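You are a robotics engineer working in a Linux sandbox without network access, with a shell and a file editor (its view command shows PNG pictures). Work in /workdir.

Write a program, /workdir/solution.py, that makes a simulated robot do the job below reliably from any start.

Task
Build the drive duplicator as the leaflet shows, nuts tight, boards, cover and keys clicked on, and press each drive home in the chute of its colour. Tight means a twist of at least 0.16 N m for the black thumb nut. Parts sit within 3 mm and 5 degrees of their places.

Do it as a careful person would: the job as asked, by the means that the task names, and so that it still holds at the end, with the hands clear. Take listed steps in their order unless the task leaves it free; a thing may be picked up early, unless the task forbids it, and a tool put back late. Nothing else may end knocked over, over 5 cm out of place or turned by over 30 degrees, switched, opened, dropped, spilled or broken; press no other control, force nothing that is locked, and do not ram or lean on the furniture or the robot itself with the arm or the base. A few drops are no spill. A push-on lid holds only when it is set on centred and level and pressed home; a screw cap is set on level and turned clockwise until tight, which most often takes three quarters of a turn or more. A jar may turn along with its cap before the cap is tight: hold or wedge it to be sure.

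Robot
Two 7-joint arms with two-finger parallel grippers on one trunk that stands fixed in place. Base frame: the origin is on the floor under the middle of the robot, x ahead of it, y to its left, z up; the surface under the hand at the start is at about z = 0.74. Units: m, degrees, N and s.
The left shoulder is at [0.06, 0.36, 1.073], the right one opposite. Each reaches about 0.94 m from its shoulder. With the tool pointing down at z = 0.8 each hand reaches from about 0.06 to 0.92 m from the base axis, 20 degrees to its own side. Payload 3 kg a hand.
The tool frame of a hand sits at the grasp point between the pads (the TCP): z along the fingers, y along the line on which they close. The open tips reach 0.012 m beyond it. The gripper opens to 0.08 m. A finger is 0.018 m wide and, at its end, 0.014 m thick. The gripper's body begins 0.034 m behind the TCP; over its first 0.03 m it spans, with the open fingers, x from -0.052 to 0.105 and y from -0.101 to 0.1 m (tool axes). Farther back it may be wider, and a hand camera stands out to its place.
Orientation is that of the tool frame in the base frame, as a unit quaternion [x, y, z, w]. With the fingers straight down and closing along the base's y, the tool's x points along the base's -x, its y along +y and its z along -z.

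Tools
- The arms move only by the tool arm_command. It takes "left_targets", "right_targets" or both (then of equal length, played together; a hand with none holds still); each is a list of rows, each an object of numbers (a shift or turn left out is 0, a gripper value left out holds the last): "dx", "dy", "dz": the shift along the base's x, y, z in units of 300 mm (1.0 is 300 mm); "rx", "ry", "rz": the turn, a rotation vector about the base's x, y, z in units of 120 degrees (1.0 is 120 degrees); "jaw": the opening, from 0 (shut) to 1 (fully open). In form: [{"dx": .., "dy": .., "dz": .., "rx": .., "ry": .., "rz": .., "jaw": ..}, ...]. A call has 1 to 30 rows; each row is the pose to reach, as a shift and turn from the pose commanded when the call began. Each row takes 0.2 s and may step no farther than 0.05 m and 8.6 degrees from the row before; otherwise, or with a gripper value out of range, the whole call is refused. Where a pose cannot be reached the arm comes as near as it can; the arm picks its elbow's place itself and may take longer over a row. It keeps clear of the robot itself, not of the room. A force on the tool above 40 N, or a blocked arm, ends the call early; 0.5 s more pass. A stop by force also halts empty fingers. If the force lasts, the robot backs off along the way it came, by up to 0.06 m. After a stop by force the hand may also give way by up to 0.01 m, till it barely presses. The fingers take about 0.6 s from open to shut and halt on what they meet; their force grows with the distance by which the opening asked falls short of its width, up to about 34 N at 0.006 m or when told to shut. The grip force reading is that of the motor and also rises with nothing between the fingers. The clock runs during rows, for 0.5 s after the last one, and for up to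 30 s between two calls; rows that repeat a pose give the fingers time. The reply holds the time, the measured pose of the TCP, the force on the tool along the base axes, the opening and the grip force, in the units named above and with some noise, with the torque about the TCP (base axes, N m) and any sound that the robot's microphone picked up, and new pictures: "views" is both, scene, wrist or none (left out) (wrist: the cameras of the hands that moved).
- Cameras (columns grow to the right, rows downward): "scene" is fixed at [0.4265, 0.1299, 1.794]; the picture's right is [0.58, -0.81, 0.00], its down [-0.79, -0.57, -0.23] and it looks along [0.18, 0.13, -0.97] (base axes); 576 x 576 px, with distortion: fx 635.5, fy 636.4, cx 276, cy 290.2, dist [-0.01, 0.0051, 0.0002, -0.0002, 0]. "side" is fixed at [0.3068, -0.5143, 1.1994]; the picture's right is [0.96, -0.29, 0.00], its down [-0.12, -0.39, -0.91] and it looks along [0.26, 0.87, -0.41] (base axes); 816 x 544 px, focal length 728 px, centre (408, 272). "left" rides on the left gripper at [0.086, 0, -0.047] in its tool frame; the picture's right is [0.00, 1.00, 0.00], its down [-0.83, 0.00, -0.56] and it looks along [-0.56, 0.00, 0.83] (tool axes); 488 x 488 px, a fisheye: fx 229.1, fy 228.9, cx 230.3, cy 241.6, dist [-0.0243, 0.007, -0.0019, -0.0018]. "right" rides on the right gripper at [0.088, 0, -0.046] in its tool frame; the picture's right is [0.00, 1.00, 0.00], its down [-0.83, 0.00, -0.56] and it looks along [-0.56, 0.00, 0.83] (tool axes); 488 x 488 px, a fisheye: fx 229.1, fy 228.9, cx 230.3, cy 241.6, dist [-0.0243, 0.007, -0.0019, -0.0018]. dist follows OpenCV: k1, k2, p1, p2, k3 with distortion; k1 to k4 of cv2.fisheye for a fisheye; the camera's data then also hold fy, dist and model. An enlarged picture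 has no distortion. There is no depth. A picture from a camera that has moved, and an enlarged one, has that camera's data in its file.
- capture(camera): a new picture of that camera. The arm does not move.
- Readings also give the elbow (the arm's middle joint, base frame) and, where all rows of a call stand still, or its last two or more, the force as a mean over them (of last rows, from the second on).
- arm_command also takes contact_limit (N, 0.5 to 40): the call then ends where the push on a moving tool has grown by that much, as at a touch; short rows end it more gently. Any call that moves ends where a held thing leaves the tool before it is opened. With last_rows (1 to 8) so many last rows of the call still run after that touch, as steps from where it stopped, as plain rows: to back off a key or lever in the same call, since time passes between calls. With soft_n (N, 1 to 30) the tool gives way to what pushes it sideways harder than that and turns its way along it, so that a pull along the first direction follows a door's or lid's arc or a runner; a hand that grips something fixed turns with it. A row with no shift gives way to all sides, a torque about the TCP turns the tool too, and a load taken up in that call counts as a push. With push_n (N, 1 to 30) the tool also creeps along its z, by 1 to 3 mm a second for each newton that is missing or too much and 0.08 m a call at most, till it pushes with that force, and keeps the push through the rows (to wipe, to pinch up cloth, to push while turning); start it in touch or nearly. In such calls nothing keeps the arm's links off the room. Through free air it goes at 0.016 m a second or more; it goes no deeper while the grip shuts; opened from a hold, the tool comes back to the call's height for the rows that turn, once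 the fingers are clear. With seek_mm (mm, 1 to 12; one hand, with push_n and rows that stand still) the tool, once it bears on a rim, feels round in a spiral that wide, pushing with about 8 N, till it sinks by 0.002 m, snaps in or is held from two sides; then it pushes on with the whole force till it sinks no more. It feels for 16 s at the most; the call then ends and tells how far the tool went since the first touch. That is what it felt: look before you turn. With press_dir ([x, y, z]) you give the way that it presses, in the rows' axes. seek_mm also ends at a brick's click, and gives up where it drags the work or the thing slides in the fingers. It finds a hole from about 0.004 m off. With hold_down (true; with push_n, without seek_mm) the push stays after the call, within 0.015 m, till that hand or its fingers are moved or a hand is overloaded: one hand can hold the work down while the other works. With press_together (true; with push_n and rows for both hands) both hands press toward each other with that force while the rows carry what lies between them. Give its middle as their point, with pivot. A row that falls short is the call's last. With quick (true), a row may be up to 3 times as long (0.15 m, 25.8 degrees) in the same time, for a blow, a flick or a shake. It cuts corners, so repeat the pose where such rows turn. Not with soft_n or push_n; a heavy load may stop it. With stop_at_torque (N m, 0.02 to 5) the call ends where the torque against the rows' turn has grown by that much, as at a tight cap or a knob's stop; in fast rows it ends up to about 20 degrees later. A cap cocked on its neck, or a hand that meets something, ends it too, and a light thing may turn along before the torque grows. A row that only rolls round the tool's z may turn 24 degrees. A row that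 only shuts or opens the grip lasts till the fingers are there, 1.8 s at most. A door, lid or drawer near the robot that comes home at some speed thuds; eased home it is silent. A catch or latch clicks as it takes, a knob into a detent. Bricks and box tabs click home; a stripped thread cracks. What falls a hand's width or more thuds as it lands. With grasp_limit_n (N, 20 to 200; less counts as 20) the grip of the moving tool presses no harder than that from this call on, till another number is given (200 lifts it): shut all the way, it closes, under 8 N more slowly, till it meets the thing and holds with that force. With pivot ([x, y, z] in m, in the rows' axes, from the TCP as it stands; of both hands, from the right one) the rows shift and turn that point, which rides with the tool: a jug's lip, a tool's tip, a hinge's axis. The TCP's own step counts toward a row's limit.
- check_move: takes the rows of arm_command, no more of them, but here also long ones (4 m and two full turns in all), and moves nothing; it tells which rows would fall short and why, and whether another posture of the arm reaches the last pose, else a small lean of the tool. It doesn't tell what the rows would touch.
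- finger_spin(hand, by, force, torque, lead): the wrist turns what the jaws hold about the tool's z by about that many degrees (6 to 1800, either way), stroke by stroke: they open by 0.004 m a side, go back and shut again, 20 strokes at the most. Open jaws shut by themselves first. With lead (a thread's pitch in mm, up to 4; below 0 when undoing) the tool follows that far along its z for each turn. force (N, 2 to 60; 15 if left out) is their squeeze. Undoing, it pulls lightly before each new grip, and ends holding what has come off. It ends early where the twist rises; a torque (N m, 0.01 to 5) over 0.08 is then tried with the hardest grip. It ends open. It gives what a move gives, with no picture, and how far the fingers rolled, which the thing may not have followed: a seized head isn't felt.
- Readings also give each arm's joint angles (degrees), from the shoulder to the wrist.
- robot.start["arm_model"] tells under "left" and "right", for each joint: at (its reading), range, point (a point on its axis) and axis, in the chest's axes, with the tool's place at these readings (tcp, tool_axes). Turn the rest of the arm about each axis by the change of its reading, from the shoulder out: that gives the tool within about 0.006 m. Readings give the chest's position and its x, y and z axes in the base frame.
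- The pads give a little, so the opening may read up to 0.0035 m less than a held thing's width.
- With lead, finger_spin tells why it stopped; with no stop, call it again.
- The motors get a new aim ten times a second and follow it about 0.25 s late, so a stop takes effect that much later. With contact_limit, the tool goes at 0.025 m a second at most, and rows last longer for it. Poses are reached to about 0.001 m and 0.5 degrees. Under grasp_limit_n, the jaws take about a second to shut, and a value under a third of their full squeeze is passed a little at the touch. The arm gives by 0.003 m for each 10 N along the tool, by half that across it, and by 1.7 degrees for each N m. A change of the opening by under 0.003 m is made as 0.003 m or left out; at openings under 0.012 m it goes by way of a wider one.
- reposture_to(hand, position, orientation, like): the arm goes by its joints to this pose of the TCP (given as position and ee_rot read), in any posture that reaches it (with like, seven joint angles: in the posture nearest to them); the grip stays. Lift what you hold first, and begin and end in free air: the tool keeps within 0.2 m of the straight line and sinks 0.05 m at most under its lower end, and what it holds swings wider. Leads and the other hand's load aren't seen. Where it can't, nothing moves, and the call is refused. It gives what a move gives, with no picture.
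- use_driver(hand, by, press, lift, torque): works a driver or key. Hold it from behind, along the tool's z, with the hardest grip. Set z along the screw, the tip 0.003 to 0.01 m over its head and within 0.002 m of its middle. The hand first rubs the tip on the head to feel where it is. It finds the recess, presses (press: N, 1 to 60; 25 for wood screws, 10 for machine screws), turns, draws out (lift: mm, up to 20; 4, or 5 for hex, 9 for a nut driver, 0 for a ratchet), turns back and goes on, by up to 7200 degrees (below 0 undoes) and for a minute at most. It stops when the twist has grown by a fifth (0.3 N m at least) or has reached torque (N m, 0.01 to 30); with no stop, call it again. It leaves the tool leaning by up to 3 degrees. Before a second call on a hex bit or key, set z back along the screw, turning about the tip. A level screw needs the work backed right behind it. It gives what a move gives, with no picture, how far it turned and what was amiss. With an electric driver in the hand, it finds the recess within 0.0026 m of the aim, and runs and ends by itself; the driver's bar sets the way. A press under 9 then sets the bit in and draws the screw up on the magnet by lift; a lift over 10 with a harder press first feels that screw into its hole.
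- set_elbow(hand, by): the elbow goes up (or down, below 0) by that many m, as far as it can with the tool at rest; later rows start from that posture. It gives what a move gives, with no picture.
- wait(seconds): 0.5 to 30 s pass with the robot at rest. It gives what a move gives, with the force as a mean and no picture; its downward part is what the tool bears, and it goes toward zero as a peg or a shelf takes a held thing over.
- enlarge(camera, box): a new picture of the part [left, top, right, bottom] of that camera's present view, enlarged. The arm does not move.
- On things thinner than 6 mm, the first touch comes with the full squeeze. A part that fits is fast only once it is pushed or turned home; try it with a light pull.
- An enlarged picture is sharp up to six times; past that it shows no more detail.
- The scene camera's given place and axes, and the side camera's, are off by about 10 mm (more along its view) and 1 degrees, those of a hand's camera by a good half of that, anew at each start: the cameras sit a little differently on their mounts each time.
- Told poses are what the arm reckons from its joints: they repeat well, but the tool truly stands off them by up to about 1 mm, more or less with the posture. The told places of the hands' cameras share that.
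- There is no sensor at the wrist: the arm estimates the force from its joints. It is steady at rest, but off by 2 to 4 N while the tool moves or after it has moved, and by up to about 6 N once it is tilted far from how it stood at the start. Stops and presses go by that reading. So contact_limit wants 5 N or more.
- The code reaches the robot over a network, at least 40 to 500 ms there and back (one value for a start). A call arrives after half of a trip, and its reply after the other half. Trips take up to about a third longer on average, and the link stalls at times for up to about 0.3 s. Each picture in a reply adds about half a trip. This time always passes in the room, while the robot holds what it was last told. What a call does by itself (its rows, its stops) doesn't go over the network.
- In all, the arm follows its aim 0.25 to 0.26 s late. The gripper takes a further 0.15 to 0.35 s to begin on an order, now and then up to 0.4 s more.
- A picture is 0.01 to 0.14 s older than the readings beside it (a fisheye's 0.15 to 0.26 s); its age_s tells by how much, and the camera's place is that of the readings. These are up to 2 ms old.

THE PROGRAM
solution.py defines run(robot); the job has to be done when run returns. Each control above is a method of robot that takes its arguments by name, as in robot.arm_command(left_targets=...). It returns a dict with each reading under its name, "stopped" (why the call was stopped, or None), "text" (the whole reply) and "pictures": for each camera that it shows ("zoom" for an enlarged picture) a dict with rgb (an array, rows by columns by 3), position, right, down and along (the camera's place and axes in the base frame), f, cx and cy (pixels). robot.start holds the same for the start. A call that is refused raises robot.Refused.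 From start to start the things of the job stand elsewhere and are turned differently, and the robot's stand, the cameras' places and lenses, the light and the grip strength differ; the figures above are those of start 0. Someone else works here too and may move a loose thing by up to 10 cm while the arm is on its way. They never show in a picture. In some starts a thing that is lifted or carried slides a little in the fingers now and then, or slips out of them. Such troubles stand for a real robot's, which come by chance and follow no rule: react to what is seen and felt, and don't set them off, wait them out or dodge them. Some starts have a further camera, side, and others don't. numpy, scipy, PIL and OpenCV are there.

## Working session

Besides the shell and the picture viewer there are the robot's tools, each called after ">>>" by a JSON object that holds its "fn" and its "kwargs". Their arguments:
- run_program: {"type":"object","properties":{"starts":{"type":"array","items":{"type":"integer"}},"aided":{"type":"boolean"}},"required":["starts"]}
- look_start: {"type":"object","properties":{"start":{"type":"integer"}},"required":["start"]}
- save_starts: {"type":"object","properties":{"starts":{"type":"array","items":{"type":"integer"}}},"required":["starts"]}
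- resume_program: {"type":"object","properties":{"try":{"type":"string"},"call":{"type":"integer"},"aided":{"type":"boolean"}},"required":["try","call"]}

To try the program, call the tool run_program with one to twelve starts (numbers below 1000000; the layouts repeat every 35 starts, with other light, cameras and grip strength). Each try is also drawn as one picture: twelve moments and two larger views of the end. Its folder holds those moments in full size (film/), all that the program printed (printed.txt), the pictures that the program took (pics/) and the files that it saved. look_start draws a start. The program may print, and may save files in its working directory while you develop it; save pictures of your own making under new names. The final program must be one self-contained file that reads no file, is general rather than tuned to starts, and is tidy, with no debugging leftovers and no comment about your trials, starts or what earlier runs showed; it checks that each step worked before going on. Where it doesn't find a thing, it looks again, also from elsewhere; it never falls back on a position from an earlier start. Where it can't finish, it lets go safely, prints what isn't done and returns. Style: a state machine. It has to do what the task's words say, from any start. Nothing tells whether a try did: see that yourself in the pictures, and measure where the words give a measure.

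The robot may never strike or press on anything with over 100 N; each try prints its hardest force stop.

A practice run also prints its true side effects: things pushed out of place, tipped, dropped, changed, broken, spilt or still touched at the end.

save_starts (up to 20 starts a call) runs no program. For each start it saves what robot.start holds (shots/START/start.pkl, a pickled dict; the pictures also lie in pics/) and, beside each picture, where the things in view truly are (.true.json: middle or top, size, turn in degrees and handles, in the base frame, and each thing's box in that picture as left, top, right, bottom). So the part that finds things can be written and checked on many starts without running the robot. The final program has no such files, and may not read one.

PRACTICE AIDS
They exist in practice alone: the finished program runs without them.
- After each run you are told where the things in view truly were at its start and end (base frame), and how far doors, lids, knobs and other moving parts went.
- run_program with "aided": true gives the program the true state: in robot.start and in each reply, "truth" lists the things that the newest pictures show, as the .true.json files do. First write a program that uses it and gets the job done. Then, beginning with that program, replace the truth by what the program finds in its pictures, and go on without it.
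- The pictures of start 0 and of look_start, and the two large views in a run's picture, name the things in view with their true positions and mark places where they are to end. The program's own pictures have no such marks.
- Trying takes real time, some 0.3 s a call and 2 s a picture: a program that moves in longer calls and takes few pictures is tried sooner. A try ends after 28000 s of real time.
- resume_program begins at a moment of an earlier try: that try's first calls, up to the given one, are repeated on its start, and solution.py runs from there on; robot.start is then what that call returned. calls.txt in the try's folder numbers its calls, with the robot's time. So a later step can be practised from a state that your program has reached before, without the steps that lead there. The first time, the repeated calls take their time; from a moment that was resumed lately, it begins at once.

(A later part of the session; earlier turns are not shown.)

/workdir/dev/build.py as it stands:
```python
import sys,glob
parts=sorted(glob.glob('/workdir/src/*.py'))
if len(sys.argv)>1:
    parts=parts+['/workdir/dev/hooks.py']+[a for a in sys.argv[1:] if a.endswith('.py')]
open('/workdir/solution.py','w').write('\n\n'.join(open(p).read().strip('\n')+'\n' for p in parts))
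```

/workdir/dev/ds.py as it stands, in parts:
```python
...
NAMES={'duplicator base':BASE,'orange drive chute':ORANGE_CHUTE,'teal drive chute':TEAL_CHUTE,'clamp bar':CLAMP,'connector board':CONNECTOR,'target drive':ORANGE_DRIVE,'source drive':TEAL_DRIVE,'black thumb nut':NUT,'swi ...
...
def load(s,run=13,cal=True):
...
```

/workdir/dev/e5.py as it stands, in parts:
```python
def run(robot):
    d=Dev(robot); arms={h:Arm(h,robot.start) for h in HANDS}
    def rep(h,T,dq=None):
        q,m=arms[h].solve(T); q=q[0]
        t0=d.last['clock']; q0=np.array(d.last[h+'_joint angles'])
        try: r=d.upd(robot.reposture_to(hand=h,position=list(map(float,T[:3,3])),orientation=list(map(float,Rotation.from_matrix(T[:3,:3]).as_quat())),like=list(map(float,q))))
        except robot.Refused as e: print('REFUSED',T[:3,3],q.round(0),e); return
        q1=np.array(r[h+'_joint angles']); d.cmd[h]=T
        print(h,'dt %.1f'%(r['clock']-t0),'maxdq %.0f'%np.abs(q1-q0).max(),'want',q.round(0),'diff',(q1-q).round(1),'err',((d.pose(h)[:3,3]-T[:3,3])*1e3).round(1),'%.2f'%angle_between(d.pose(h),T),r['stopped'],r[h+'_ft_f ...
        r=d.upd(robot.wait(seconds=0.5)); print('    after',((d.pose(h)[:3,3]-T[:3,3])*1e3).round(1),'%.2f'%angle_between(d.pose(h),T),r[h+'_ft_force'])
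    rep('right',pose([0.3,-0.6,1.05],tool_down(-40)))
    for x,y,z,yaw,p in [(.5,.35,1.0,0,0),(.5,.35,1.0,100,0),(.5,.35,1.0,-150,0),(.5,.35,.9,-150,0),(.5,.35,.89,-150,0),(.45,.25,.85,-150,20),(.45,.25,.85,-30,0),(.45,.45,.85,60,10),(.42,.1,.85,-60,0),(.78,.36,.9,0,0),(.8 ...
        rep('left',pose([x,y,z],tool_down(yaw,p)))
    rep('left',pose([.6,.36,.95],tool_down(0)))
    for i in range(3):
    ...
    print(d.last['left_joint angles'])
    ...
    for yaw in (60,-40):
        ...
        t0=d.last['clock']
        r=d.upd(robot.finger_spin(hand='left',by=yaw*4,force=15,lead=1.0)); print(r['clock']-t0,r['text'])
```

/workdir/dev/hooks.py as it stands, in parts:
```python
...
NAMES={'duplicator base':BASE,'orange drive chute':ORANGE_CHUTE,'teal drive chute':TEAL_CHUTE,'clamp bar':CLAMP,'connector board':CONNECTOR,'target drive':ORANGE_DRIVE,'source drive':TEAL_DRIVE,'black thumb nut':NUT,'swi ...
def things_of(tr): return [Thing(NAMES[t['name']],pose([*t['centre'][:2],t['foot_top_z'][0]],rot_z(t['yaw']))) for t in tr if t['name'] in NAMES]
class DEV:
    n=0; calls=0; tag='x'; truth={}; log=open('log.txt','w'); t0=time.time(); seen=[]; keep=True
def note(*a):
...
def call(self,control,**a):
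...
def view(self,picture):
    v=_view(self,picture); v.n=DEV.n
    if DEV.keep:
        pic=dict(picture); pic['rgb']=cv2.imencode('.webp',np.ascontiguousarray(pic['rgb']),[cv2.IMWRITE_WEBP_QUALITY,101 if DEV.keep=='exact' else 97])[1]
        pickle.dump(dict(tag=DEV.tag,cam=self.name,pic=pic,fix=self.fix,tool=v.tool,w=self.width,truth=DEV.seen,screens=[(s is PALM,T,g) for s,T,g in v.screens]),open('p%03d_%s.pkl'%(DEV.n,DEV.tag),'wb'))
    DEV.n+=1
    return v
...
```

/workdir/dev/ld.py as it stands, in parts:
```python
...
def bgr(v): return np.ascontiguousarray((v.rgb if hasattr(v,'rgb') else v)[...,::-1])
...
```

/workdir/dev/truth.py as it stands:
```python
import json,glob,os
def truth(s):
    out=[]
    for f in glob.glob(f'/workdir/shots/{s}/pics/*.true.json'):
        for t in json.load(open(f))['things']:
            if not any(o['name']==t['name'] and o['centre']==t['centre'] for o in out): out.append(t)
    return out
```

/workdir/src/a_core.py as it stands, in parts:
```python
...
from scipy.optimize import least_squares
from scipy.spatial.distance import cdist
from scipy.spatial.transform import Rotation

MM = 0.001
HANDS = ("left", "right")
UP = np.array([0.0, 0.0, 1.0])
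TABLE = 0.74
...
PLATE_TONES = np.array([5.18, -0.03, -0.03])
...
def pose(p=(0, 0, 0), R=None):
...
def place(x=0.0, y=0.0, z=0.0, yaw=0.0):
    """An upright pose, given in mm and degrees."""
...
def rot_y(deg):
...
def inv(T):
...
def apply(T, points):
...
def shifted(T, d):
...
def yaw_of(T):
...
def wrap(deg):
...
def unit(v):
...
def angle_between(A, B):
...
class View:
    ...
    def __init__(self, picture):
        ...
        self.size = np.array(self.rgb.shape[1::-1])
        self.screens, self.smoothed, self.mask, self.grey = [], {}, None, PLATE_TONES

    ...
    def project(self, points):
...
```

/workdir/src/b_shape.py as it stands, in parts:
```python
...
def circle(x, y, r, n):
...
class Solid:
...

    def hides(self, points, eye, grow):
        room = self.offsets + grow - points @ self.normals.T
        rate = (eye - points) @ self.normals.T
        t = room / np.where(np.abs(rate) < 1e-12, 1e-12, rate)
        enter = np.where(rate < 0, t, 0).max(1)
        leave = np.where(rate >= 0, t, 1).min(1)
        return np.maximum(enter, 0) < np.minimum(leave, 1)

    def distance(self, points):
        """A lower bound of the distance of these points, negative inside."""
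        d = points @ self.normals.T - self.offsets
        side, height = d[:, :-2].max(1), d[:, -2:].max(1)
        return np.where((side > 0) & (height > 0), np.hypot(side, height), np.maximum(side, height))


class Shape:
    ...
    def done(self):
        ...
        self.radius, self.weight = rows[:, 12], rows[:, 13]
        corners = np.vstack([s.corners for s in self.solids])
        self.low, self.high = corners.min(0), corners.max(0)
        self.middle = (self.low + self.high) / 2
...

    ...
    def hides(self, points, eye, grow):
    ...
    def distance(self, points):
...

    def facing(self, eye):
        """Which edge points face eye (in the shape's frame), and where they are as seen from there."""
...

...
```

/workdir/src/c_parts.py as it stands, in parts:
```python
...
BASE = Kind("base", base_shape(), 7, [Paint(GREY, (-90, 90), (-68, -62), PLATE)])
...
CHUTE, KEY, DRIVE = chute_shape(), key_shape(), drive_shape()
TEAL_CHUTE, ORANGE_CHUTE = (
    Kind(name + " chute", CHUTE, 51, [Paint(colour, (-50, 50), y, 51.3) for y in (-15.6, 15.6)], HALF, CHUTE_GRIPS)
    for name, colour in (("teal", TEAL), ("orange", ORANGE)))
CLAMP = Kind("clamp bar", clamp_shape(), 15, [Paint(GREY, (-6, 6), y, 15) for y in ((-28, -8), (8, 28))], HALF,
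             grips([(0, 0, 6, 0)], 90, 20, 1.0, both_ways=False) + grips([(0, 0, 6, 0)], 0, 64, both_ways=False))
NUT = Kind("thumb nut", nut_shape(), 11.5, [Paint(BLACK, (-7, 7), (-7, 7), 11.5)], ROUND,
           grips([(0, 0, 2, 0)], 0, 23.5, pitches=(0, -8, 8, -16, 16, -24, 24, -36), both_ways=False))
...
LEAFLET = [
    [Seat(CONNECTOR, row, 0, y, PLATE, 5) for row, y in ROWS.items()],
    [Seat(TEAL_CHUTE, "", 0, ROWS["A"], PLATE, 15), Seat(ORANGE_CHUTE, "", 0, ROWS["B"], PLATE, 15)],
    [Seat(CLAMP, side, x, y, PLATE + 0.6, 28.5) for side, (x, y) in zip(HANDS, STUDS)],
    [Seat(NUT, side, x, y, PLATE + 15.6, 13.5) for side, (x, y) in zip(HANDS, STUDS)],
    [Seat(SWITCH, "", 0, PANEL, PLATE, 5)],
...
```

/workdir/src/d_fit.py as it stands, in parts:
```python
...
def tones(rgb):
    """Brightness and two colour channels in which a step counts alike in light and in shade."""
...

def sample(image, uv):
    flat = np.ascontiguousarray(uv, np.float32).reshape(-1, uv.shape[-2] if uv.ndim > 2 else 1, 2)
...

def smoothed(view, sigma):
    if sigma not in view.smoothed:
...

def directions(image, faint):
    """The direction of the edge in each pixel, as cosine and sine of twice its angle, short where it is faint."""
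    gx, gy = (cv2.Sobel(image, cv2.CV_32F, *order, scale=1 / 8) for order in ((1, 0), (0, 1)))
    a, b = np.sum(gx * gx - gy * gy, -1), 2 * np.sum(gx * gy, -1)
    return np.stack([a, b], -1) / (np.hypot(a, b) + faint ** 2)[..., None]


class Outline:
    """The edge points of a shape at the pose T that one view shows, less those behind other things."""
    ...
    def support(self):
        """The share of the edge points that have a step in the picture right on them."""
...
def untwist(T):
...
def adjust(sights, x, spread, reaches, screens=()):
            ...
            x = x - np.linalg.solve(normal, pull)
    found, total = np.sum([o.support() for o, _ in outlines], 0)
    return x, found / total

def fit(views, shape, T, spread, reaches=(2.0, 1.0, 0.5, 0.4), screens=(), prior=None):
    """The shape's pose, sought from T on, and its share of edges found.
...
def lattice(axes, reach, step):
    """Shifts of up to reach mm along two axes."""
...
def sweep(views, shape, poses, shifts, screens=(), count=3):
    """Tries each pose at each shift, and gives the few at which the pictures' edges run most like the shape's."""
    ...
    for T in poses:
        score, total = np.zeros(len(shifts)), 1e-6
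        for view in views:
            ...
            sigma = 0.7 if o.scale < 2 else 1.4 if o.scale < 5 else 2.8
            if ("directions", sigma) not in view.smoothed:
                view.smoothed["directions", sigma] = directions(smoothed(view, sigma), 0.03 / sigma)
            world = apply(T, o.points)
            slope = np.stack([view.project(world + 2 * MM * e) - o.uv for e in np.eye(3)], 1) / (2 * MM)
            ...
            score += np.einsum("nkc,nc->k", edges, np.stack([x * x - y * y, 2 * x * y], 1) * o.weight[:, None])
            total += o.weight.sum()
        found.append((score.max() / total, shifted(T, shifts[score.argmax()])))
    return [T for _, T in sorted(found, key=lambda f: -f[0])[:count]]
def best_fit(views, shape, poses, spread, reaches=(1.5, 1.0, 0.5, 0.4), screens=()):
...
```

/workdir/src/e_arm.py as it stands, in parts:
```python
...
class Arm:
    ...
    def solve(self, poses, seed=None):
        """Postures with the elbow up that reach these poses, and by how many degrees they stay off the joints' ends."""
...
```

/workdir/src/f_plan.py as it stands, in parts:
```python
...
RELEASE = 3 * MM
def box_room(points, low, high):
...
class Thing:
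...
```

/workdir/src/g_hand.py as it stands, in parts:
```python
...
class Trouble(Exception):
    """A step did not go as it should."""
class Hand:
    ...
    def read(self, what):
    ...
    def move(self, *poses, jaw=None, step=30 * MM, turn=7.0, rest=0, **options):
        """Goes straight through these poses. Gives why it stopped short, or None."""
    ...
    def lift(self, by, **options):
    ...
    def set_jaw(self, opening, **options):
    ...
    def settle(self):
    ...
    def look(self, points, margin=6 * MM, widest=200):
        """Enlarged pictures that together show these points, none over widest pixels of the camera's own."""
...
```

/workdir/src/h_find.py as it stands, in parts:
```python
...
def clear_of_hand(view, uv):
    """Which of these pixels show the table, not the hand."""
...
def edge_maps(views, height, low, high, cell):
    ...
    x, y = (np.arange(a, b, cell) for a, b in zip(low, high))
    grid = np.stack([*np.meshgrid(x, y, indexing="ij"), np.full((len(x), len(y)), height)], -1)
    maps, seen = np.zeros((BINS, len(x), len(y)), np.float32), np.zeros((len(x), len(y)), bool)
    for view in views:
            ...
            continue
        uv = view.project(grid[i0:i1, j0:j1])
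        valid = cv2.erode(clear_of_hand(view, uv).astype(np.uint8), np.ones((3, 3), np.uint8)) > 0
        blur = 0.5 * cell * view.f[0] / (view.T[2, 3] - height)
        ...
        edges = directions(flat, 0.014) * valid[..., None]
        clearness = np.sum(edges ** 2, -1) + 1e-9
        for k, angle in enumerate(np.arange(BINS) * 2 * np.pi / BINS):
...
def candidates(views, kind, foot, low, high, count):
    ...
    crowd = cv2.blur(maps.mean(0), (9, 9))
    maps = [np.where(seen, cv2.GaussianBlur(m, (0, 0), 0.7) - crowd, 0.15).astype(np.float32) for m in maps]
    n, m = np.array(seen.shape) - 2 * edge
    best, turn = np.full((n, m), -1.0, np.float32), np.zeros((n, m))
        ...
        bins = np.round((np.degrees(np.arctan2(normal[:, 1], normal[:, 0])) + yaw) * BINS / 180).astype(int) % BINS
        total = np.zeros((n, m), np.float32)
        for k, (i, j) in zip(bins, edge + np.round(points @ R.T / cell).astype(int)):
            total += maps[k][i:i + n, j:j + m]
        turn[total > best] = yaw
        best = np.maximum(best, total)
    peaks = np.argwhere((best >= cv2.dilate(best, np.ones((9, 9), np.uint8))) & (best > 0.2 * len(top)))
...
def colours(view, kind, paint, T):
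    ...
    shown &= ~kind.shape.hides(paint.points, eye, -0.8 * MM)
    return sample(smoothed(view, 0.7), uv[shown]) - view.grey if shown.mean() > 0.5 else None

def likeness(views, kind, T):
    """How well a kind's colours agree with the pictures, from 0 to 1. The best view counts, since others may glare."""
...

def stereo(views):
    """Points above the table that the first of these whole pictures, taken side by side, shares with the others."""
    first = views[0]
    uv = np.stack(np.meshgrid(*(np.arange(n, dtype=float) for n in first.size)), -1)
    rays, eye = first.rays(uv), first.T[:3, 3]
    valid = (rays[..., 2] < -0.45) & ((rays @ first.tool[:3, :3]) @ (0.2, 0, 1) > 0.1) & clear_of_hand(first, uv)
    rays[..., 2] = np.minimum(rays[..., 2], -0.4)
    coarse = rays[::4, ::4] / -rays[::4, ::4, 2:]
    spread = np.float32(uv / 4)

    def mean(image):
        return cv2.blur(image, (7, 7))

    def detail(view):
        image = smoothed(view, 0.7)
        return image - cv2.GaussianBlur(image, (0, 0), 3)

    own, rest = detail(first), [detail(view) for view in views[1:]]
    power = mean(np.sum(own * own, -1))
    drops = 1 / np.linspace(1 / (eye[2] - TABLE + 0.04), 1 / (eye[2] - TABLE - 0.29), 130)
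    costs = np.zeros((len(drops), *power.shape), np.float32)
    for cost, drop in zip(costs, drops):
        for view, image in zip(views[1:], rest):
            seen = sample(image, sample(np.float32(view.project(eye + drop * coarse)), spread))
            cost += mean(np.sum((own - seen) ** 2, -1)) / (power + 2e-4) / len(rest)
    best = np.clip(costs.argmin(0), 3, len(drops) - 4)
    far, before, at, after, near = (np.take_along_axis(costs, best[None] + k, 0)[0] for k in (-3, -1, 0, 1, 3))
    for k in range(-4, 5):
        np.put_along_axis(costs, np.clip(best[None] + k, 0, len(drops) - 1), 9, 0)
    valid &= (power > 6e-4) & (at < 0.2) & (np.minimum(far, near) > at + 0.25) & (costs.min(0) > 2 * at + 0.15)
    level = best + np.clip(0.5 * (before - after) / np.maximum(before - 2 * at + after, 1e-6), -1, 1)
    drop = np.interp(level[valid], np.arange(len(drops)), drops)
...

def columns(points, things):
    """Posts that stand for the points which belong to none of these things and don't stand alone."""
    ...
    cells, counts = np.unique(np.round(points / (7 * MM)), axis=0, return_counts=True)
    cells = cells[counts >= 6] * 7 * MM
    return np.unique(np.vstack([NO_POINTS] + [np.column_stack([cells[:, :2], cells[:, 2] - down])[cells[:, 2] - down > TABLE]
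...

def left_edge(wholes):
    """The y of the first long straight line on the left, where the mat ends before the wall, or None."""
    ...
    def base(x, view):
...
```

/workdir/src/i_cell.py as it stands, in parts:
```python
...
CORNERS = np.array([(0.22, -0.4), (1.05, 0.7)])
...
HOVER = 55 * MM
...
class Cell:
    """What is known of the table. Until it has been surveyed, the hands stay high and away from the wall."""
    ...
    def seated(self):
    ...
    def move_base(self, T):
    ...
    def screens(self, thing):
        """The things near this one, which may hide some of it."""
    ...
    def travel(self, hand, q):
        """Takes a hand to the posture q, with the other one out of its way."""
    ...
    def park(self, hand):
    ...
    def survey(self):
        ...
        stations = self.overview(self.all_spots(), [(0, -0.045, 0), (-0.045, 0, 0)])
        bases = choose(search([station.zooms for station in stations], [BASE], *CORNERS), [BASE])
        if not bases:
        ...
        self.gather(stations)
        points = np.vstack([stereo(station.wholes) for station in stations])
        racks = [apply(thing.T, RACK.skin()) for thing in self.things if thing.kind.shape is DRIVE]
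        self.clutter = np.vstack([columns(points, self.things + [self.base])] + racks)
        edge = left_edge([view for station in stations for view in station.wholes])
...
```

```bash
cd /workdir
python3 - <<'EOF'
p='src/d_fit.py'; s=open(p).read()
a=s.index('def smoothed'); b=s.index('def directions')
s=s[:a]+'''@functools.lru_cache(maxsize=14)
def smoothed(view, sigma):
    return tones(cv2.GaussianBlur(view.rgb.astype(np.float32), (0, 0), sigma))


'''+s[b:]
s=s.replace('''class Outline:''','''@functools.lru_cache(maxsize=8)
def edge_directions(view, sigma):
    return directions(smoothed(view, sigma), 0.03 / sigma)


class Outline:''')
s=s.replace('''            if ("directions", sigma) not in view.smoothed:
                view.smoothed["directions", sigma] = directions(smoothed(view, sigma), 0.03 / sigma)
''','')
s=s.replace('view.smoothed["directions", sigma]','edge_directions(view, sigma)')
s=s.replace('''    gx, gy = (cv2.Sobel(image, cv2.CV_32F, *order, scale=1 / 8) for order in ((1, 0), (0, 1)))
    a, b = np.sum(gx * gx - gy * gy, -1), 2 * np.sum(gx * gy, -1)
    return np.stack([a, b], -1) / (np.hypot(a, b) + faint ** 2)[..., None]''','''    gx, gy = (cv2.Sobel(image, cv2.CV_32F, *order, scale=1 / 8) for order in ((1, 0), (0, 1)))
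    a, b = total(gx * gx - gy * gy), 2 * total(gx * gy)
    length = cv2.magnitude(a, b) + np.float32(faint ** 2)
    return cv2.merge([a / length, b / length])''')
s=s.replace('''def sample(image, uv):''','''def total(image):
    return cv2.transform(image, np.ones((1, image.shape[2]), np.float32))


def sample(image, uv):''')
s=s.replace("    found, total = np.sum([o.support() for o, _ in outlines], 0)\n    return x, found / total","    found, sought = np.sum([o.support() for o, _ in outlines], 0)\n    return x, found / sought")
s=s.replace("score, total = np.zeros(len(shifts)), 1e-6","score, weight = np.zeros(len(shifts)), 1e-6").replace("            total += o.weight.sum()","            weight += o.weight.sum()").replace("score.max() / total","score.max() / weight")
open(p,'w').write(s)
p='src/a_core.py'; s=open(p).read()
s=s.replace("self.screens, self.smoothed, self.mask, self.grey = [], {}, None, PLATE_TONES","self.screens, self.mask, self.grey = [], None, PLATE_TONES")
s=s.replace("MM = 0.001\n","cv2.setNumThreads(1)\n\nMM = 0.001\n")
open(p,'w').write(s)
p='src/h_find.py'; s=open(p).read()
s=s.replace("return sample(smoothed(view, 0.7), uv[shown]) - view.grey if shown.mean() > 0.5 else None","return tones(sample(view.rgb, uv[None, shown]))[0] - view.grey if shown.mean() > 0.5 else None")
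s=s.replace("clearness = np.sum(edges ** 2, -1) + 1e-9","clearness = total(edges * edges) + 1e-9")
s=s.replace("        total = np.zeros((n, m), np.float32)","        score = np.zeros((n, m), np.float32)").replace("            total += maps[k]","            score += maps[k]").replace("        turn[total > best] = yaw\n        best = np.maximum(best, total)","        turn[score > best] = yaw\n        best = np.maximum(best, score)")
a=s.index('def stereo'); b=s.index('def columns')
s=s[:a]+'''def stereo(views):
    """Points above the table that the first of these whole pictures, taken side by side, shares with the others."""
    first = views[0]
    uv = np.stack(np.meshgrid(*(np.arange(0, n, 2.0) for n in first.size)), -1)
    rays, eye = first.rays(uv), first.T[:3, 3]
    valid = (rays[..., 2] < -0.45) & ((rays @ first.tool[:3, :3]) @ (0.2, 0, 1) > 0.1) & clear_of_hand(first, uv)
    rays /= -np.minimum(rays[..., 2:], -0.4)
    fine = np.float32(np.stack(np.meshgrid(*(np.arange(n) / 8 for n in first.size)), -1))

    def power(image):
        return cv2.blur(total(image * image), (7, 7))[::2, ::2]

    own, *rest = (image - cv2.GaussianBlur(image, (0, 0), 3) for image in (smoothed(view, 0.7) for view in views))
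    detail = power(own)
    drops = 1 / np.linspace(1 / (eye[2] - TABLE + 0.04), 1 / (eye[2] - TABLE - 0.22), 80)
    costs = np.zeros((len(drops), *detail.shape), np.float32)
    for cost, drop in zip(costs, drops):
        for view, image in zip(views[1:], rest):
            seen = sample(image, sample(np.float32(view.project(eye + drop * rays[::4, ::4])), fine))
            cost += power(own - seen) / (detail + 2e-4) / len(rest)
    best = np.clip(costs.argmin(0), 3, len(drops) - 4)
    far, before, at, after, near = (np.take_along_axis(costs, best[None] + k, 0)[0] for k in (-3, -1, 0, 1, 3))
    for k in range(-4, 5):
        np.put_along_axis(costs, np.clip(best[None] + k, 0, len(drops) - 1), 9, 0)
    valid &= (detail > 4e-4) & (at < 0.3) & (np.minimum(far, near) > at + 0.2) & (costs.min(0) > 2 * at + 0.12)
    level = best + np.clip(0.5 * (before - after) / np.maximum(before - 2 * at + after, 1e-6), -1, 1)
    points = eye + rays[valid] * np.interp(level[valid], np.arange(len(drops)), drops)[:, None]
    return points[points[:, 2] > TABLE + 8 * MM]


'''+s[b:]
s=s.replace("cells[counts >= 6]","cells[counts >= 4]")
open(p,'w').write(s)
EOF
python3 dev/t18.py
cat > dev/t12.py <<'EOF'
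exec(open('/workdir/dev/ds.py').read())
ims=[]
for s in (0,22):
    st,th,tr=load(s,15); C=pickle.load(open(f'/workdir/runs/015_start{s}/cell.pkl','rb')); F=pickle.load(open(f'/workdir/runs/015_start{s}/cal.pkl','rb'))
    K=[k for k in st if k.startswith('over')]
    for k in K:
        for v in st[k]: v.T=v.told@F['left' if k[4]=='l' else 'right']
    kinds={k.name:k for k in NAMES.values()}; th=[Thing(kinds[n],T) for n,T in C['things']]
    P=np.vstack([stereo([v for v in st[k] if v.model]) for k in K]); c=columns(P,th)
    im=np.zeros((500,440,3),np.float32); wsum=np.zeros((500,440,1),np.float32)+1e-9
    X,Y=np.meshgrid(0.2+np.arange(440)*.002,0.6-np.arange(500)*.002); G=np.stack([X,Y,0*X+TABLE],-1)
    for k in K:
        v=st[k][0]; uv=v.project(G); w=(clear_of_hand(v,uv)*np.exp(-np.linalg.norm(G[...,:2]-v.T[:2,3],axis=-1)*60))[...,None]
        im+=w*sample(bgr(v),uv); wsum+=w
    im=(im/wsum).astype(np.uint8)
    for p in c[np.argsort(c[:,2])]:
        h=(p[2]-TABLE)/0.16; cv2.circle(im,(int((p[0]-.2)/.002),int((.6-p[1])/.002)),1,(int(255*(1-min(h,1))),0,int(255*min(h,1))),-1)
    ims.append(im); print(len(P),len(c),c[:,2].max())
cv2.imwrite('/workdir/v/a.png',np.hstack(ims))
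EOF
python3 dev/t12.py
```

```text
imports 100
loaded 169
base 265 24.18317985534668
connector board 281 30.812619924545288
thumb nut 333 33.80671167373657
white key 353 36.37779450416565
teal drive 353 43.93264698982239
stereo 353 44.61579370498657
14981 3058 0.924
7452 1100 0.931
```

View /workdir/v/a.png

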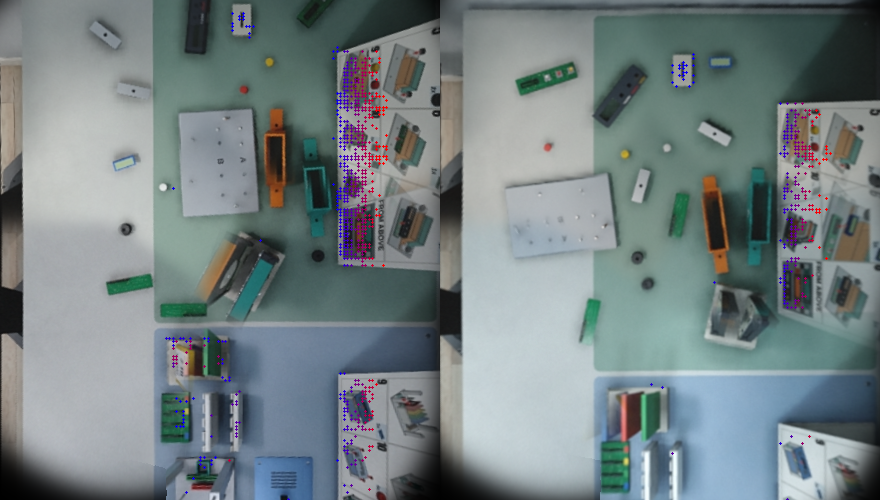

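```bash
cd /workdir && cat > dev/t19.py <<'EOF'
exec(open('/workdir/dev/ds.py').read())
def st2(views,win,a_max,sharp,uniq,floor):
    first = views[0]
    uv = np.stack(np.meshgrid(*(np.arange(0, n, 2.0) for n in first.size)), -1)
    rays, eye = first.rays(uv), first.T[:3, 3]
    valid = (rays[..., 2] < -0.55) & ((rays @ first.tool[:3, :3]) @ (0.2, 0, 1) > 0.1) & clear_of_hand(first, uv)
    rays /= -np.minimum(rays[..., 2:], -0.4)
    fine = np.float32(np.stack(np.meshgrid(*(np.arange(n) / 8 for n in first.size)), -1))
    def power(image): return cv2.blur(total(image * image), (win, win))[::2, ::2]
    own, *rest = (image - cv2.GaussianBlur(image, (0, 0), floor) for image in (smoothed(view, 0.7) for view in views))
    detail = power(own)
    drops = 1 / np.linspace(1 / (eye[2] - TABLE + 0.04), 1 / (eye[2] - TABLE - 0.22), 80)
    costs = np.zeros((len(drops), *detail.shape), np.float32)
    for cost, drop in zip(costs, drops):
        for view, image in zip(views[1:], rest):
            seen = sample(image, sample(np.float32(view.project(eye + drop * rays[::4, ::4])), fine))
            cost += power(own - seen) / (detail + 2e-4) / len(rest)
    best = np.clip(costs.argmin(0), 3, len(drops) - 4)
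    far, before, at, after, near = (np.take_along_axis(costs, best[None] + k, 0)[0] for k in (-3, -1, 0, 1, 3))
    for k in range(-4, 5): np.put_along_axis(costs, np.clip(best[None] + k, 0, len(drops) - 1), 9, 0)
    valid &= (detail > 4e-4) & (at < a_max) & (np.minimum(far, near) > at + sharp) & (costs.min(0) > uniq * at + 0.08)
    level = best + np.clip(0.5 * (before - after) / np.maximum(before - 2 * at + after, 1e-6), -1, 1)
    points = eye + rays[valid] * np.interp(level[valid], np.arange(len(drops)), drops)[:, None]
    return points[points[:, 2] > TABLE + 8 * MM]
def cols(points,things,n,cell):
    for thing in things:
        points = points[box_room(apply(inv(thing.T), points), thing.kind.shape.low, thing.kind.shape.high) > 10 * MM]
    from scipy.spatial import cKDTree
    c=cKDTree(points).query_ball_point(points,cell*MM,return_length=True)
    return points[c>=n]
rows=[]
for s in (0,22):
    st,th,tr=load(s,15); C=pickle.load(open(f'/workdir/runs/015_start{s}/cell.pkl','rb')); F=pickle.load(open(f'/workdir/runs/015_start{s}/cal.pkl','rb'))
    K=[k for k in st if k.startswith('over')]
    for k in K:
        for v in st[k]: v.T=v.told@F['left' if k[4]=='l' else 'right']
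    kinds={k.name:k for k in NAMES.values()}; th=[Thing(kinds[n],T) for n,T in C['things']]
    bg=np.zeros((330,270,3),np.float32); wsum=np.zeros((330,270,1),np.float32)+1e-9
    X,Y=np.meshgrid(0.25+np.arange(270)*.003,0.6-np.arange(330)*.003); G=np.stack([X,Y,0*X+TABLE],-1)
    for k in K:
        v=st[k][0]; uv=v.project(G); w=(clear_of_hand(v,uv)*np.exp(-np.linalg.norm(G[...,:2]-v.T[:2,3],axis=-1)*60))[...,None]
        bg+=w*sample(bgr(v),uv); wsum+=w
    ims=[]
    for par,n in (((7,0.3,0.2,2,3),5),((5,0.3,0.15,1.8,6),6),((7,0.5,0.12,1.5,3),8),((5,0.25,0.08,1.6,10),8)):
        P=np.vstack([st2([v for v in st[k] if v.model],*par) for k in K]); c=cols(P,th,n,7)
        im=(bg/wsum).astype(np.uint8)
        for p in c[np.argsort(c[:,2])]:
            h=(p[2]-TABLE)/0.12; cv2.circle(im,(int((p[0]-.25)/.003),int((.6-p[1])/.003)),1,(int(255*(1-min(h,1))),0,int(255*min(h,1))),-1)
        ims.append(im)
    rows.append(np.hstack(ims))
cv2.imwrite('/workdir/v/a.png',np.vstack(rows))
EOF
python3 dev/t19.py
```

```text
(no output)
```

View /workdir/v/a.png

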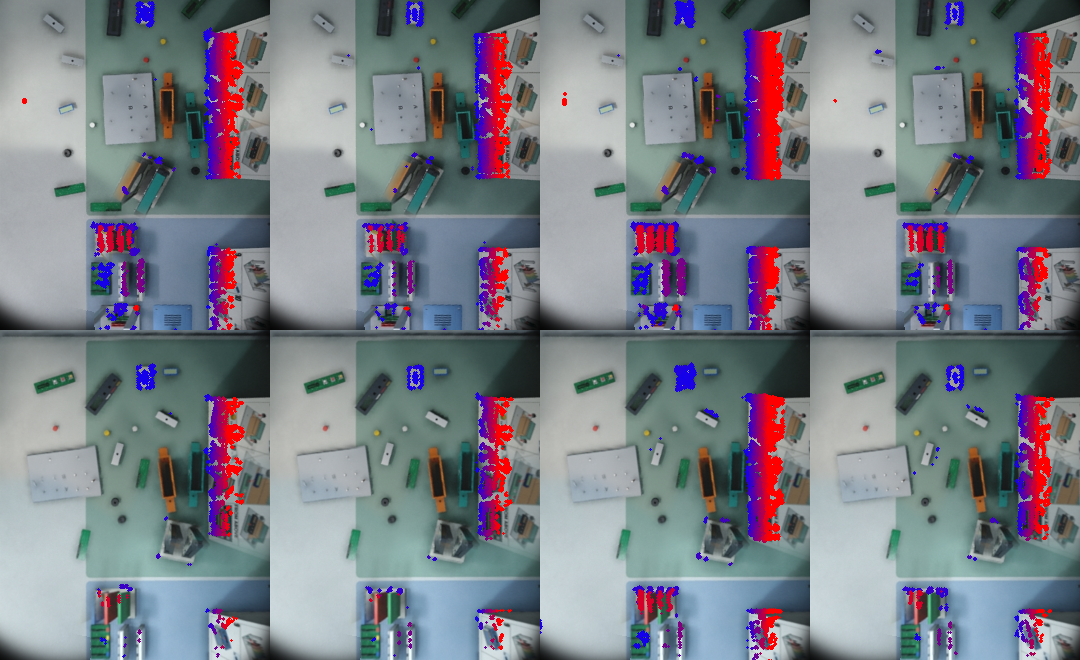

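```bash
cd /workdir && python3 - <<'EOF'
p='src/b_shape.py'; s=open(p).read()
a=s.index('    def hides(self, points, eye, grow):\n        room'); b=s.index('    def distance(self, points):\n        """A lower')
s=s[:a]+s[b:]
a=s.index('    def hides(self, points, eye, grow):\n        hidden'); b=s.index('    def facing')
s=s[:a]+'''    def hides(self, points, eye, grow):
        """Which of these points lie behind the solids, grown by grow, as seen from eye."""
        sight = unit(eye - points)
        ahead = np.maximum(sight @ self.centres.T - np.sum(sight * points, 1, keepdims=True), 0)
        i, j = np.nonzero(cdist(points, self.centres, "sqeuclidean") - ahead ** 2 < (self.radii + 2 * grow) ** 2)
        normals = self.normals[j]
        room = self.offsets[j] + grow - np.einsum("kfc,kc->kf", normals, points[i])
        rate = np.einsum("kfc,kc->kf", normals, eye - points[i])
        t = room / np.where(np.abs(rate) < 1e-12, 1e-12, rate)
        enter, leave = np.where(rate < 0, t, 0).max(1), np.where(rate >= 0, t, 1).min(1)
        hidden = np.zeros(len(points), bool)
        hidden[i[np.maximum(enter, 0) < np.minimum(leave, 1)]] = True
        return hidden

'''+s[b:]
s=s.replace('''        corners = np.vstack([s.corners for s in self.solids])
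''','''        faces = np.arange(max(len(s.offsets) for s in self.solids))
        self.normals = np.array([s.normals.take(faces, 0, mode="clip") for s in self.solids])
        self.offsets = np.array([s.offsets.take(faces, mode="clip") for s in self.solids])
        self.centres = np.array([s.corners.mean(0) for s in self.solids])
        self.radii = np.array([np.linalg.norm(s.corners - s.corners.mean(0), axis=1).max() for s in self.solids])
        corners = np.vstack([s.corners for s in self.solids])
''')
open(p,'w').write(s)
p='src/h_find.py'; s=open(p).read()
s=s.replace("(rays[..., 2] < -0.45)","(rays[..., 2] < -0.55)")
s=s.replace("(at < 0.3) & (np.minimum(far, near) > at + 0.2) & (costs.min(0) > 2 * at + 0.12)","(at < 0.5) & (np.minimum(far, near) > at + 0.12) & (costs.min(0) > 1.5 * at + 0.08)")
a=s.index('def columns'); b=s.index('def left_edge')
s=s[:a]+'''def columns(clouds, things):
    """Posts that stand for those points which two of the clouds agree on and which belong to none of these things."""
    points = np.vstack(clouds)
    witnesses = sum(cKDTree(cloud).query(points, distance_upper_bound=0.02)[0] < 1 for cloud in clouds)
    points = points[(witnesses > 1) & (cKDTree(points).query_ball_point(points, 7 * MM, return_length=True) >= 8)]
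    for thing in things:
        room = box_room(apply(inv(thing.T), points), thing.kind.shape.low, thing.kind.shape.high)
        points = points[room > np.where(points[:, 2] < TABLE + 16 * MM, 18, 10) * MM]
    cells = np.unique(np.round((points - TABLE * UP) / (7 * MM)), axis=0)
    posts = np.vstack([cells - (0, 0, down) for down in range(0, 36, 3)])
    tops = np.unique(np.vstack([posts[(posts[:, 2] > 0) & (posts[:, 2] > np.tile(cells[:, 2], 12) - 7)], cells]), axis=0)
    return tops * 7 * MM + TABLE * UP


'''+s[b:]
s=s.replace('''    posts = np.vstack([cells - (0, 0, down) for down in range(0, 36, 3)])
    tops = np.unique(np.vstack([posts[(posts[:, 2] > 0) & (posts[:, 2] > np.tile(cells[:, 2], 12) - 7)], cells]), axis=0)
    return tops * 7 * MM + TABLE * UP
''','''    cells = np.unique(np.vstack([cells, cells - (0, 0, 3), cells - (0, 0, 6)]), axis=0)
    return cells[cells[:, 2] > 0] * 7 * MM + TABLE * UP
''').replace("Posts that stand for those points which two","Short posts under those points which two").replace("two of the clouds agree on and which belong to none of these things","two of the clouds agree on and none of these things explain")
s=s.replace('''    grid = np.stack([*np.meshgrid(x, y, indexing="ij"), np.full((len(x), len(y)), height)], -1)
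''','')
s=s.replace("        uv = view.project(grid[i0:i1, j0:j1])\n","        uv = np.float32(view.project(np.stack(np.broadcast_arrays(x[i0:i1, None], y[j0:j1], height), -1)))\n")
s=s.replace('''    maps = [np.where(seen, cv2.GaussianBlur(m, (0, 0), 0.7) - crowd, 0.15).astype(np.float32) for m in maps]
''','''    for edges in maps:
        edges[:] = np.where(seen, cv2.GaussianBlur(edges, (0, 0), 0.7) - crowd, 0.15)
''')
open(p,'w').write(s)
p='src/a_core.py'; s=open(p).read()
s=s.replace("from scipy.spatial.distance","from scipy.spatial import cKDTree\nfrom scipy.spatial.distance")
open(p,'w').write(s)
p='src/i_cell.py'; s=open(p).read()
s=s.replace("[BASE], *CORNERS), [BASE])","[BASE], *CORNERS, 1), [BASE])")
s=s.replace("        points = np.vstack([stereo(station.wholes) for station in stations])\n","        clouds = [stereo(station.wholes) for station in stations]\n").replace("columns(points,","columns(clouds,")
open(p,'w').write(s)
p='dev/t18.py'; s=open(p).read(); s=s.replace("[BASE],*CORNERS)","[BASE],*CORNERS,1)"); open(p,'w').write(s)
p='dev/t12.py'; s=open(p).read(); s=s.replace("P=np.vstack([stereo([v for v in st[k] if v.model]) for k in K])","P=[stereo([v for v in st[k] if v.model]) for k in K]"); open(p,'w').write(s)
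EOF
python3 dev/t18.py; python3 dev/t12.py
```

```text
imports 100
loaded 168
base 265 2.5559253692626953
connector board 277 8.880392789840698
thumb nut 319 11.534813404083252
white key 329 13.915687799453735
teal drive 329 20.66505789756775
stereo 329 21.23301076889038
6 9329 0.915
6 6029 0.9219999999999999
```

View /workdir/v/a.png

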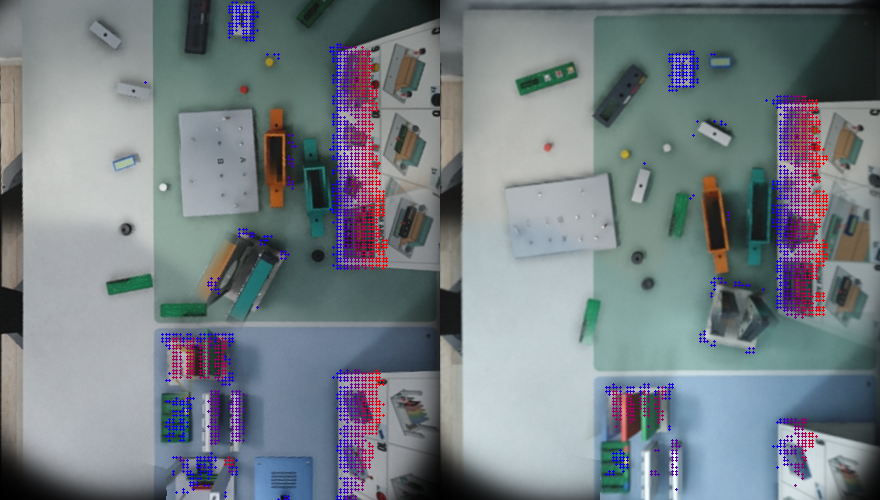

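```bash
cd /workdir && python3 - <<'EOF'
p='src/h_find.py'; s=open(p).read()
s=s.replace('''def stereo(views):
    """Points above the table that the first of these whole pictures, taken side by side, shares with the others."""
    first = views[0]
''','''def stereo(views, things):
    """Points above the table, apart from these things, in whole pictures that were taken side by side."""
    first = views[0]
    known = np.zeros(first.rgb.shape[:2], np.uint8)
    for thing in things:
        for solid in thing.kind.shape.solids:
            hull = cv2.convexHull(first.project(apply(thing.T, solid.corners)).astype(np.int32))
            cv2.fillConvexPoly(known, hull, 1)
''')
s=s.replace("    rays /= -np.minimum(rays[..., 2:], -0.4)\n","    valid &= cv2.dilate(known, np.ones((13, 13), np.uint8))[::2, ::2] == 0\n    rays /= -np.minimum(rays[..., 2:], -0.4)\n")
s=s.replace('''        room = box_room(apply(inv(thing.T), points), thing.kind.shape.low, thing.kind.shape.high)
        points = points[room > np.where(points[:, 2] < TABLE + 16 * MM, 18, 10) * MM]
''','''        points = points[box_room(apply(inv(thing.T), points), thing.kind.shape.low, thing.kind.shape.high) > 10 * MM]
''')
open(p,'w').write(s)
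p='src/i_cell.py'; s=open(p).read()
s=s.replace("stereo(station.wholes)","stereo(station.wholes, self.things + [self.base])")
open(p,'w').write(s)
p='dev/t12.py'; s=open(p).read(); s=s.replace("if v.model]) for k in K]","if v.model],th) for k in K]"); open(p,'w').write(s)
EOF
python3 dev/t12.py
cat > src/j_job.py <<'EOF'
# ---------------------------------------------------------------- the job, state by state

TOUCH = 7.0
PUSH = 28.0
ON_TABLE = (6, 6, 1.0, 0.2, 0.2, 6)


class Job:
    """Each state is a method that gives the next one."""

    def __init__(self, robot):
        self.cell = Cell(robot)
        self.plan, self.seat = None, None
        self.setbacks = 0

    def run(self):
        state = self.survey
        while state:
            state = state()

    # ---- measuring

    def measure(self, views, thing, shape, screens, reach):
        """The pose of a thing that stands on the table within reach mm of where it is thought to be."""
        poses = [thing.T @ place(yaw=yaw) for yaw in ([0] if thing.kind.round else np.linspace(-reach, reach, 5) / 2)]
        poses = sweep(views, shape, poses, lattice(np.eye(3)[:2], reach, 0.7), screens, 2)
        spread = (6, 6, 3, 2, 2, 6) if shape is DRIVE else ON_TABLE
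        return best_fit(views, shape, poses, spread, screens=screens)

    def measure_hold(self, hand, views, screens):
        """Finds how the part sits in the fingers."""
        shape, tool = hand.thing.kind.shape, views[0].tool
        poses = [tool @ pose(R=rot_y(tilt)) @ hand.hold for tilt in (0, -3, 3)]
        poses = sweep(views, shape, poses, lattice([tool[:3, 0], tool[:3, 1]], 3, 0.5), screens, 1)
        T, support = fit(views, shape, poses[0], (3, 3, 1.0, 1.5, 1.5, 2), screens=screens, prior=tool @ hand.hold)
        hand.hold = inv(tool) @ T
        return support

    # ---- states

    def survey(self):
        self.cell.survey()
        return self.choose

    def choose(self):
        cell = self.cell
        filled = [thing.seat for thing in cell.seated()]
        steps = [[seat for seat in step if seat not in filled] for step in LEAFLET]
        seats = next((step for step in steps if step), None)
        if not seats:
            return self.finish
        self.plan, self.seat = cell.plan(seats)
        if not self.plan:
            raise Trouble(f"no way was found to fit the {seats[0].name}")
        return self.sight

    def sight(self):
        """Looks at the part from just above it."""
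        cell, plan = self.cell, self.plan
        hand, thing = plan.hand, plan.thing
        over = hand.arm.solve(shifted(plan.start @ plan.grip.first, HOVER * UP), plan.first)[0][0]
        cell.travel(hand, over)
        hand.set_jaw(plan.grip.opening)
        views = hand.look(apply(thing.T, thing.kind.shape.corners), 12 * MM)
        T, support = self.measure(views, thing, thing.kind.shape, cell.screens(thing), 8)
        self.report("sight", T, support, likeness(views, thing.kind, T))
        if support < 0.4:
            raise Trouble(f"the {thing.kind.name} is not where it was")
        if thing.kind.round:
            T = pose(T[:3, 3], thing.T[:3, :3])
        plan.start, thing.T = T @ inv(thing.T) @ plan.start, T
        return self.pick

    def pick(self):
        plan = self.plan
        hand, thing, grip = plan.hand, plan.thing, plan.grip
        goal = plan.start @ grip.first
        hand.move(shifted(goal, 35 * MM * UP))
        if hand.move(goal, contact_limit=TOUCH):
            raise Trouble(f"the fingers met something on their way down to the {thing.kind.name}")
        hand.set_jaw(0)
        if abs(hand.width - grip.width + MM) > 3 * MM:
            raise Trouble(f"the fingers did not get hold of the {thing.kind.name}")
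        hand.thing, hand.hold = thing, inv(grip.T)
        if hand.lift(HOVER):
            raise Trouble(f"the {thing.kind.name} did not come up")
        return self.carry

    def carry(self):
        plan, hand = self.plan, self.plan.hand
        over = hand.arm.solve(shifted(plan.goal @ plan.grip.T, plan.rise * UP), plan.last)[0][0]
        self.cell.travel(hand, over)
        return self.align if self.seat else self.set_down

    def set_down(self):
        plan, hand = self.plan, self.plan.hand
        hand.move(shifted(plan.goal @ inv(hand.hold), -2 * MM * UP), contact_limit=TOUCH)
        plan.thing.T = plan.goal
        self.release(hand, plan.grip.opening)
        return self.choose

    def release(self, hand, opening):
        hand.set_jaw(opening)
        hand.thing = None
        hand.lift(HOVER)

    def align(self):
        """Brings the part over its seat, seeing both in the same pictures."""
        cell, plan, seat, hand = self.cell, self.plan, self.seat, self.plan.hand
        shape, assembly = plan.thing.kind.shape, cell.assembly()
        turn = inv(shifted(cell.base.T @ seat.T, seat.early * UP)) @ plan.goal
        for _ in range(3):
            hand.settle()
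            held = hand.pose @ hand.hold
            views = (hand.look(apply(held, shape.corners), 8 * MM)
                     + hand.look(apply(cell.base.T, BASE.shape.corners), 5 * MM, 260))
            own = self.measure_hold(hand, views, [(assembly, cell.base.T, 0)])
            held = views[0].tool @ hand.hold
            T, support = self.measure(views, cell.base, assembly, [(shape, held, MM)], 5)
            cell.move_base(T)
            plan.goal = T @ seat.T @ turn
            over = shifted(plan.goal, (seat.entry + 5 * MM) * UP)
            self.report("align", held, own, support)
            hand.move(over @ inv(hand.hold))
            if np.linalg.norm((over - held)[:2, 3]) < 1.5 * MM and angle_between(over, held) < 1.5:
                break
        return self.insert

    def insert(self):
        plan, seat, hand = self.plan, self.seat, self.plan.hand
        home = plan.goal @ inv(hand.hold)
        hand.move(shifted(home, -2 * MM * UP), contact_limit=TOUCH, step=4 * MM)
        hand.settle()
        self.report("touch", hand.pose @ hand.hold, (hand.pose[2, 3] - home[2, 3]) / MM)
        if seat.kind is NUT:
            return self.tighten
        hand.move(rest=12, push_n=PUSH if seat.kind not in (CLAMP, TEAL_CHUTE, ORANGE_CHUTE) else 10, press_dir=[0, 0, -1])
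        self.report("push", hand.pose @ hand.hold, (hand.pose[2, 3] - home[2, 3]) / MM)
        self.release(hand, plan.grip.width + RELEASE + MM)
        plan.thing.T, plan.thing.seat = plan.goal, seat
        return self.inspect

    def tighten(self):
        plan, seat, hand = self.plan, self.seat, self.plan.hand
        home = plan.goal @ inv(hand.hold)
        for _ in range(30):
            reply = hand.call("finger_spin", hand=hand.name, by=60, force=20, torque=0.2, lead=1.0)
            hand.aim = hand.pose
            self.report("spin", hand.pose @ hand.hold, (hand.pose[2, 3] - home[2, 3]) / MM, yaw_of(inv(home) @ hand.pose))
            if _ == 3:
                break
        self.release(hand, plan.grip.width + 8 * MM)
        plan.thing.T, plan.thing.seat = plan.goal, seat
        return self.inspect

    def inspect(self):
        cell, thing, hand = self.cell, self.plan.thing, self.plan.hand
        hand.settle()
        views = hand.look(apply(thing.T, thing.kind.shape.corners), 12 * MM)
        rest = cell.assembly(thing)
        T, support = fit(views, thing.kind.shape, thing.T, (3, 3, 3, 2, 2, 3), screens=[(rest, cell.base.T, 0)])
        self.report("inspect", T, support, untwist(inv(thing.T) @ T))
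        return self.choose

    def finish(self):
        for hand in self.cell.hands:
            self.cell.park(hand)

    def report(self, *what):
        pass


def run(robot):
    Job(robot).run()
EOF
cat >> dev/hooks.py <<'EOF'

def true_pose(kind,T):
    c=[t for t in DEV.seen if NAMES.get(t['name']) is kind]
    if not c: return None
    m=apply(T,kind.shape.middle); t=min(c,key=lambda t:np.linalg.norm(np.subtract(t['centre'],m)))
    d=(np.r_[t['centre'][:2],t['foot_top_z'][0]]-np.r_[m[:2],T[2,3]])/MM
    y=0. if kind.round else min((wrap(t['yaw']-yaw_of(T)+u) for u in kind.turns),key=abs)
    return 'true-est %s y%.1f foot%.1f'%(np.round(d,1),y,(t['foot_top_z'][0]-TABLE)/MM)
def report(self,what,T,*a):
    note(' ',what,*a,true_pose(self.plan.thing.kind,T) or '',*(['base',true_pose(BASE,self.cell.base.T)] if what=='align' else []))
Job.report=report
def _wrap(name):
    f=getattr(Job,name)
    def g(self,*a):
        DEV.tag=name
        if name=='sight':
            p=self.plan; note('==',p.thing.kind.name,'->',self.seat.name if self.seat else 'spot',p.hand.name,'cost',float(p.cost),'w',p.grip.width*1e3,'at',(p.grip.T[:3,3]/MM).round(0),'z',p.grip.T[:3,2],'roll',p.grip.roll,'call',DEV.calls,'pic',DEV.n,'t %.0f'%(time.time()-DEV.t0))
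        try: return f(self,*a)
        except Trouble as e:
            note('!! TROUBLE in',name,':',e); raise
    g.__name__=name
    setattr(Job,name,g)
for _n in ('survey','choose','sight','pick','carry','set_down','align','insert','tighten','inspect','press','recover','review','finish','resurvey'):
    if hasattr(Job,_n): _wrap(_n)
EOF
python3 - <<'EOF'
p='/workdir/dev/hooks.py'; s=open(p).read()
s=s.replace("    if DEV.keep:\n","    if DEV.keep and (DEV.tag!='survey' or DEV.survey):\n").replace("seen=[]; keep=True","seen=[]; keep=True; survey=False")
open(p,'w').write(s)
EOF
echo "" > dev/e0.py; python3 dev/build.py dev/e0.py
```

```text
6 9167 0.915
6 5909 0.9219999999999999
```

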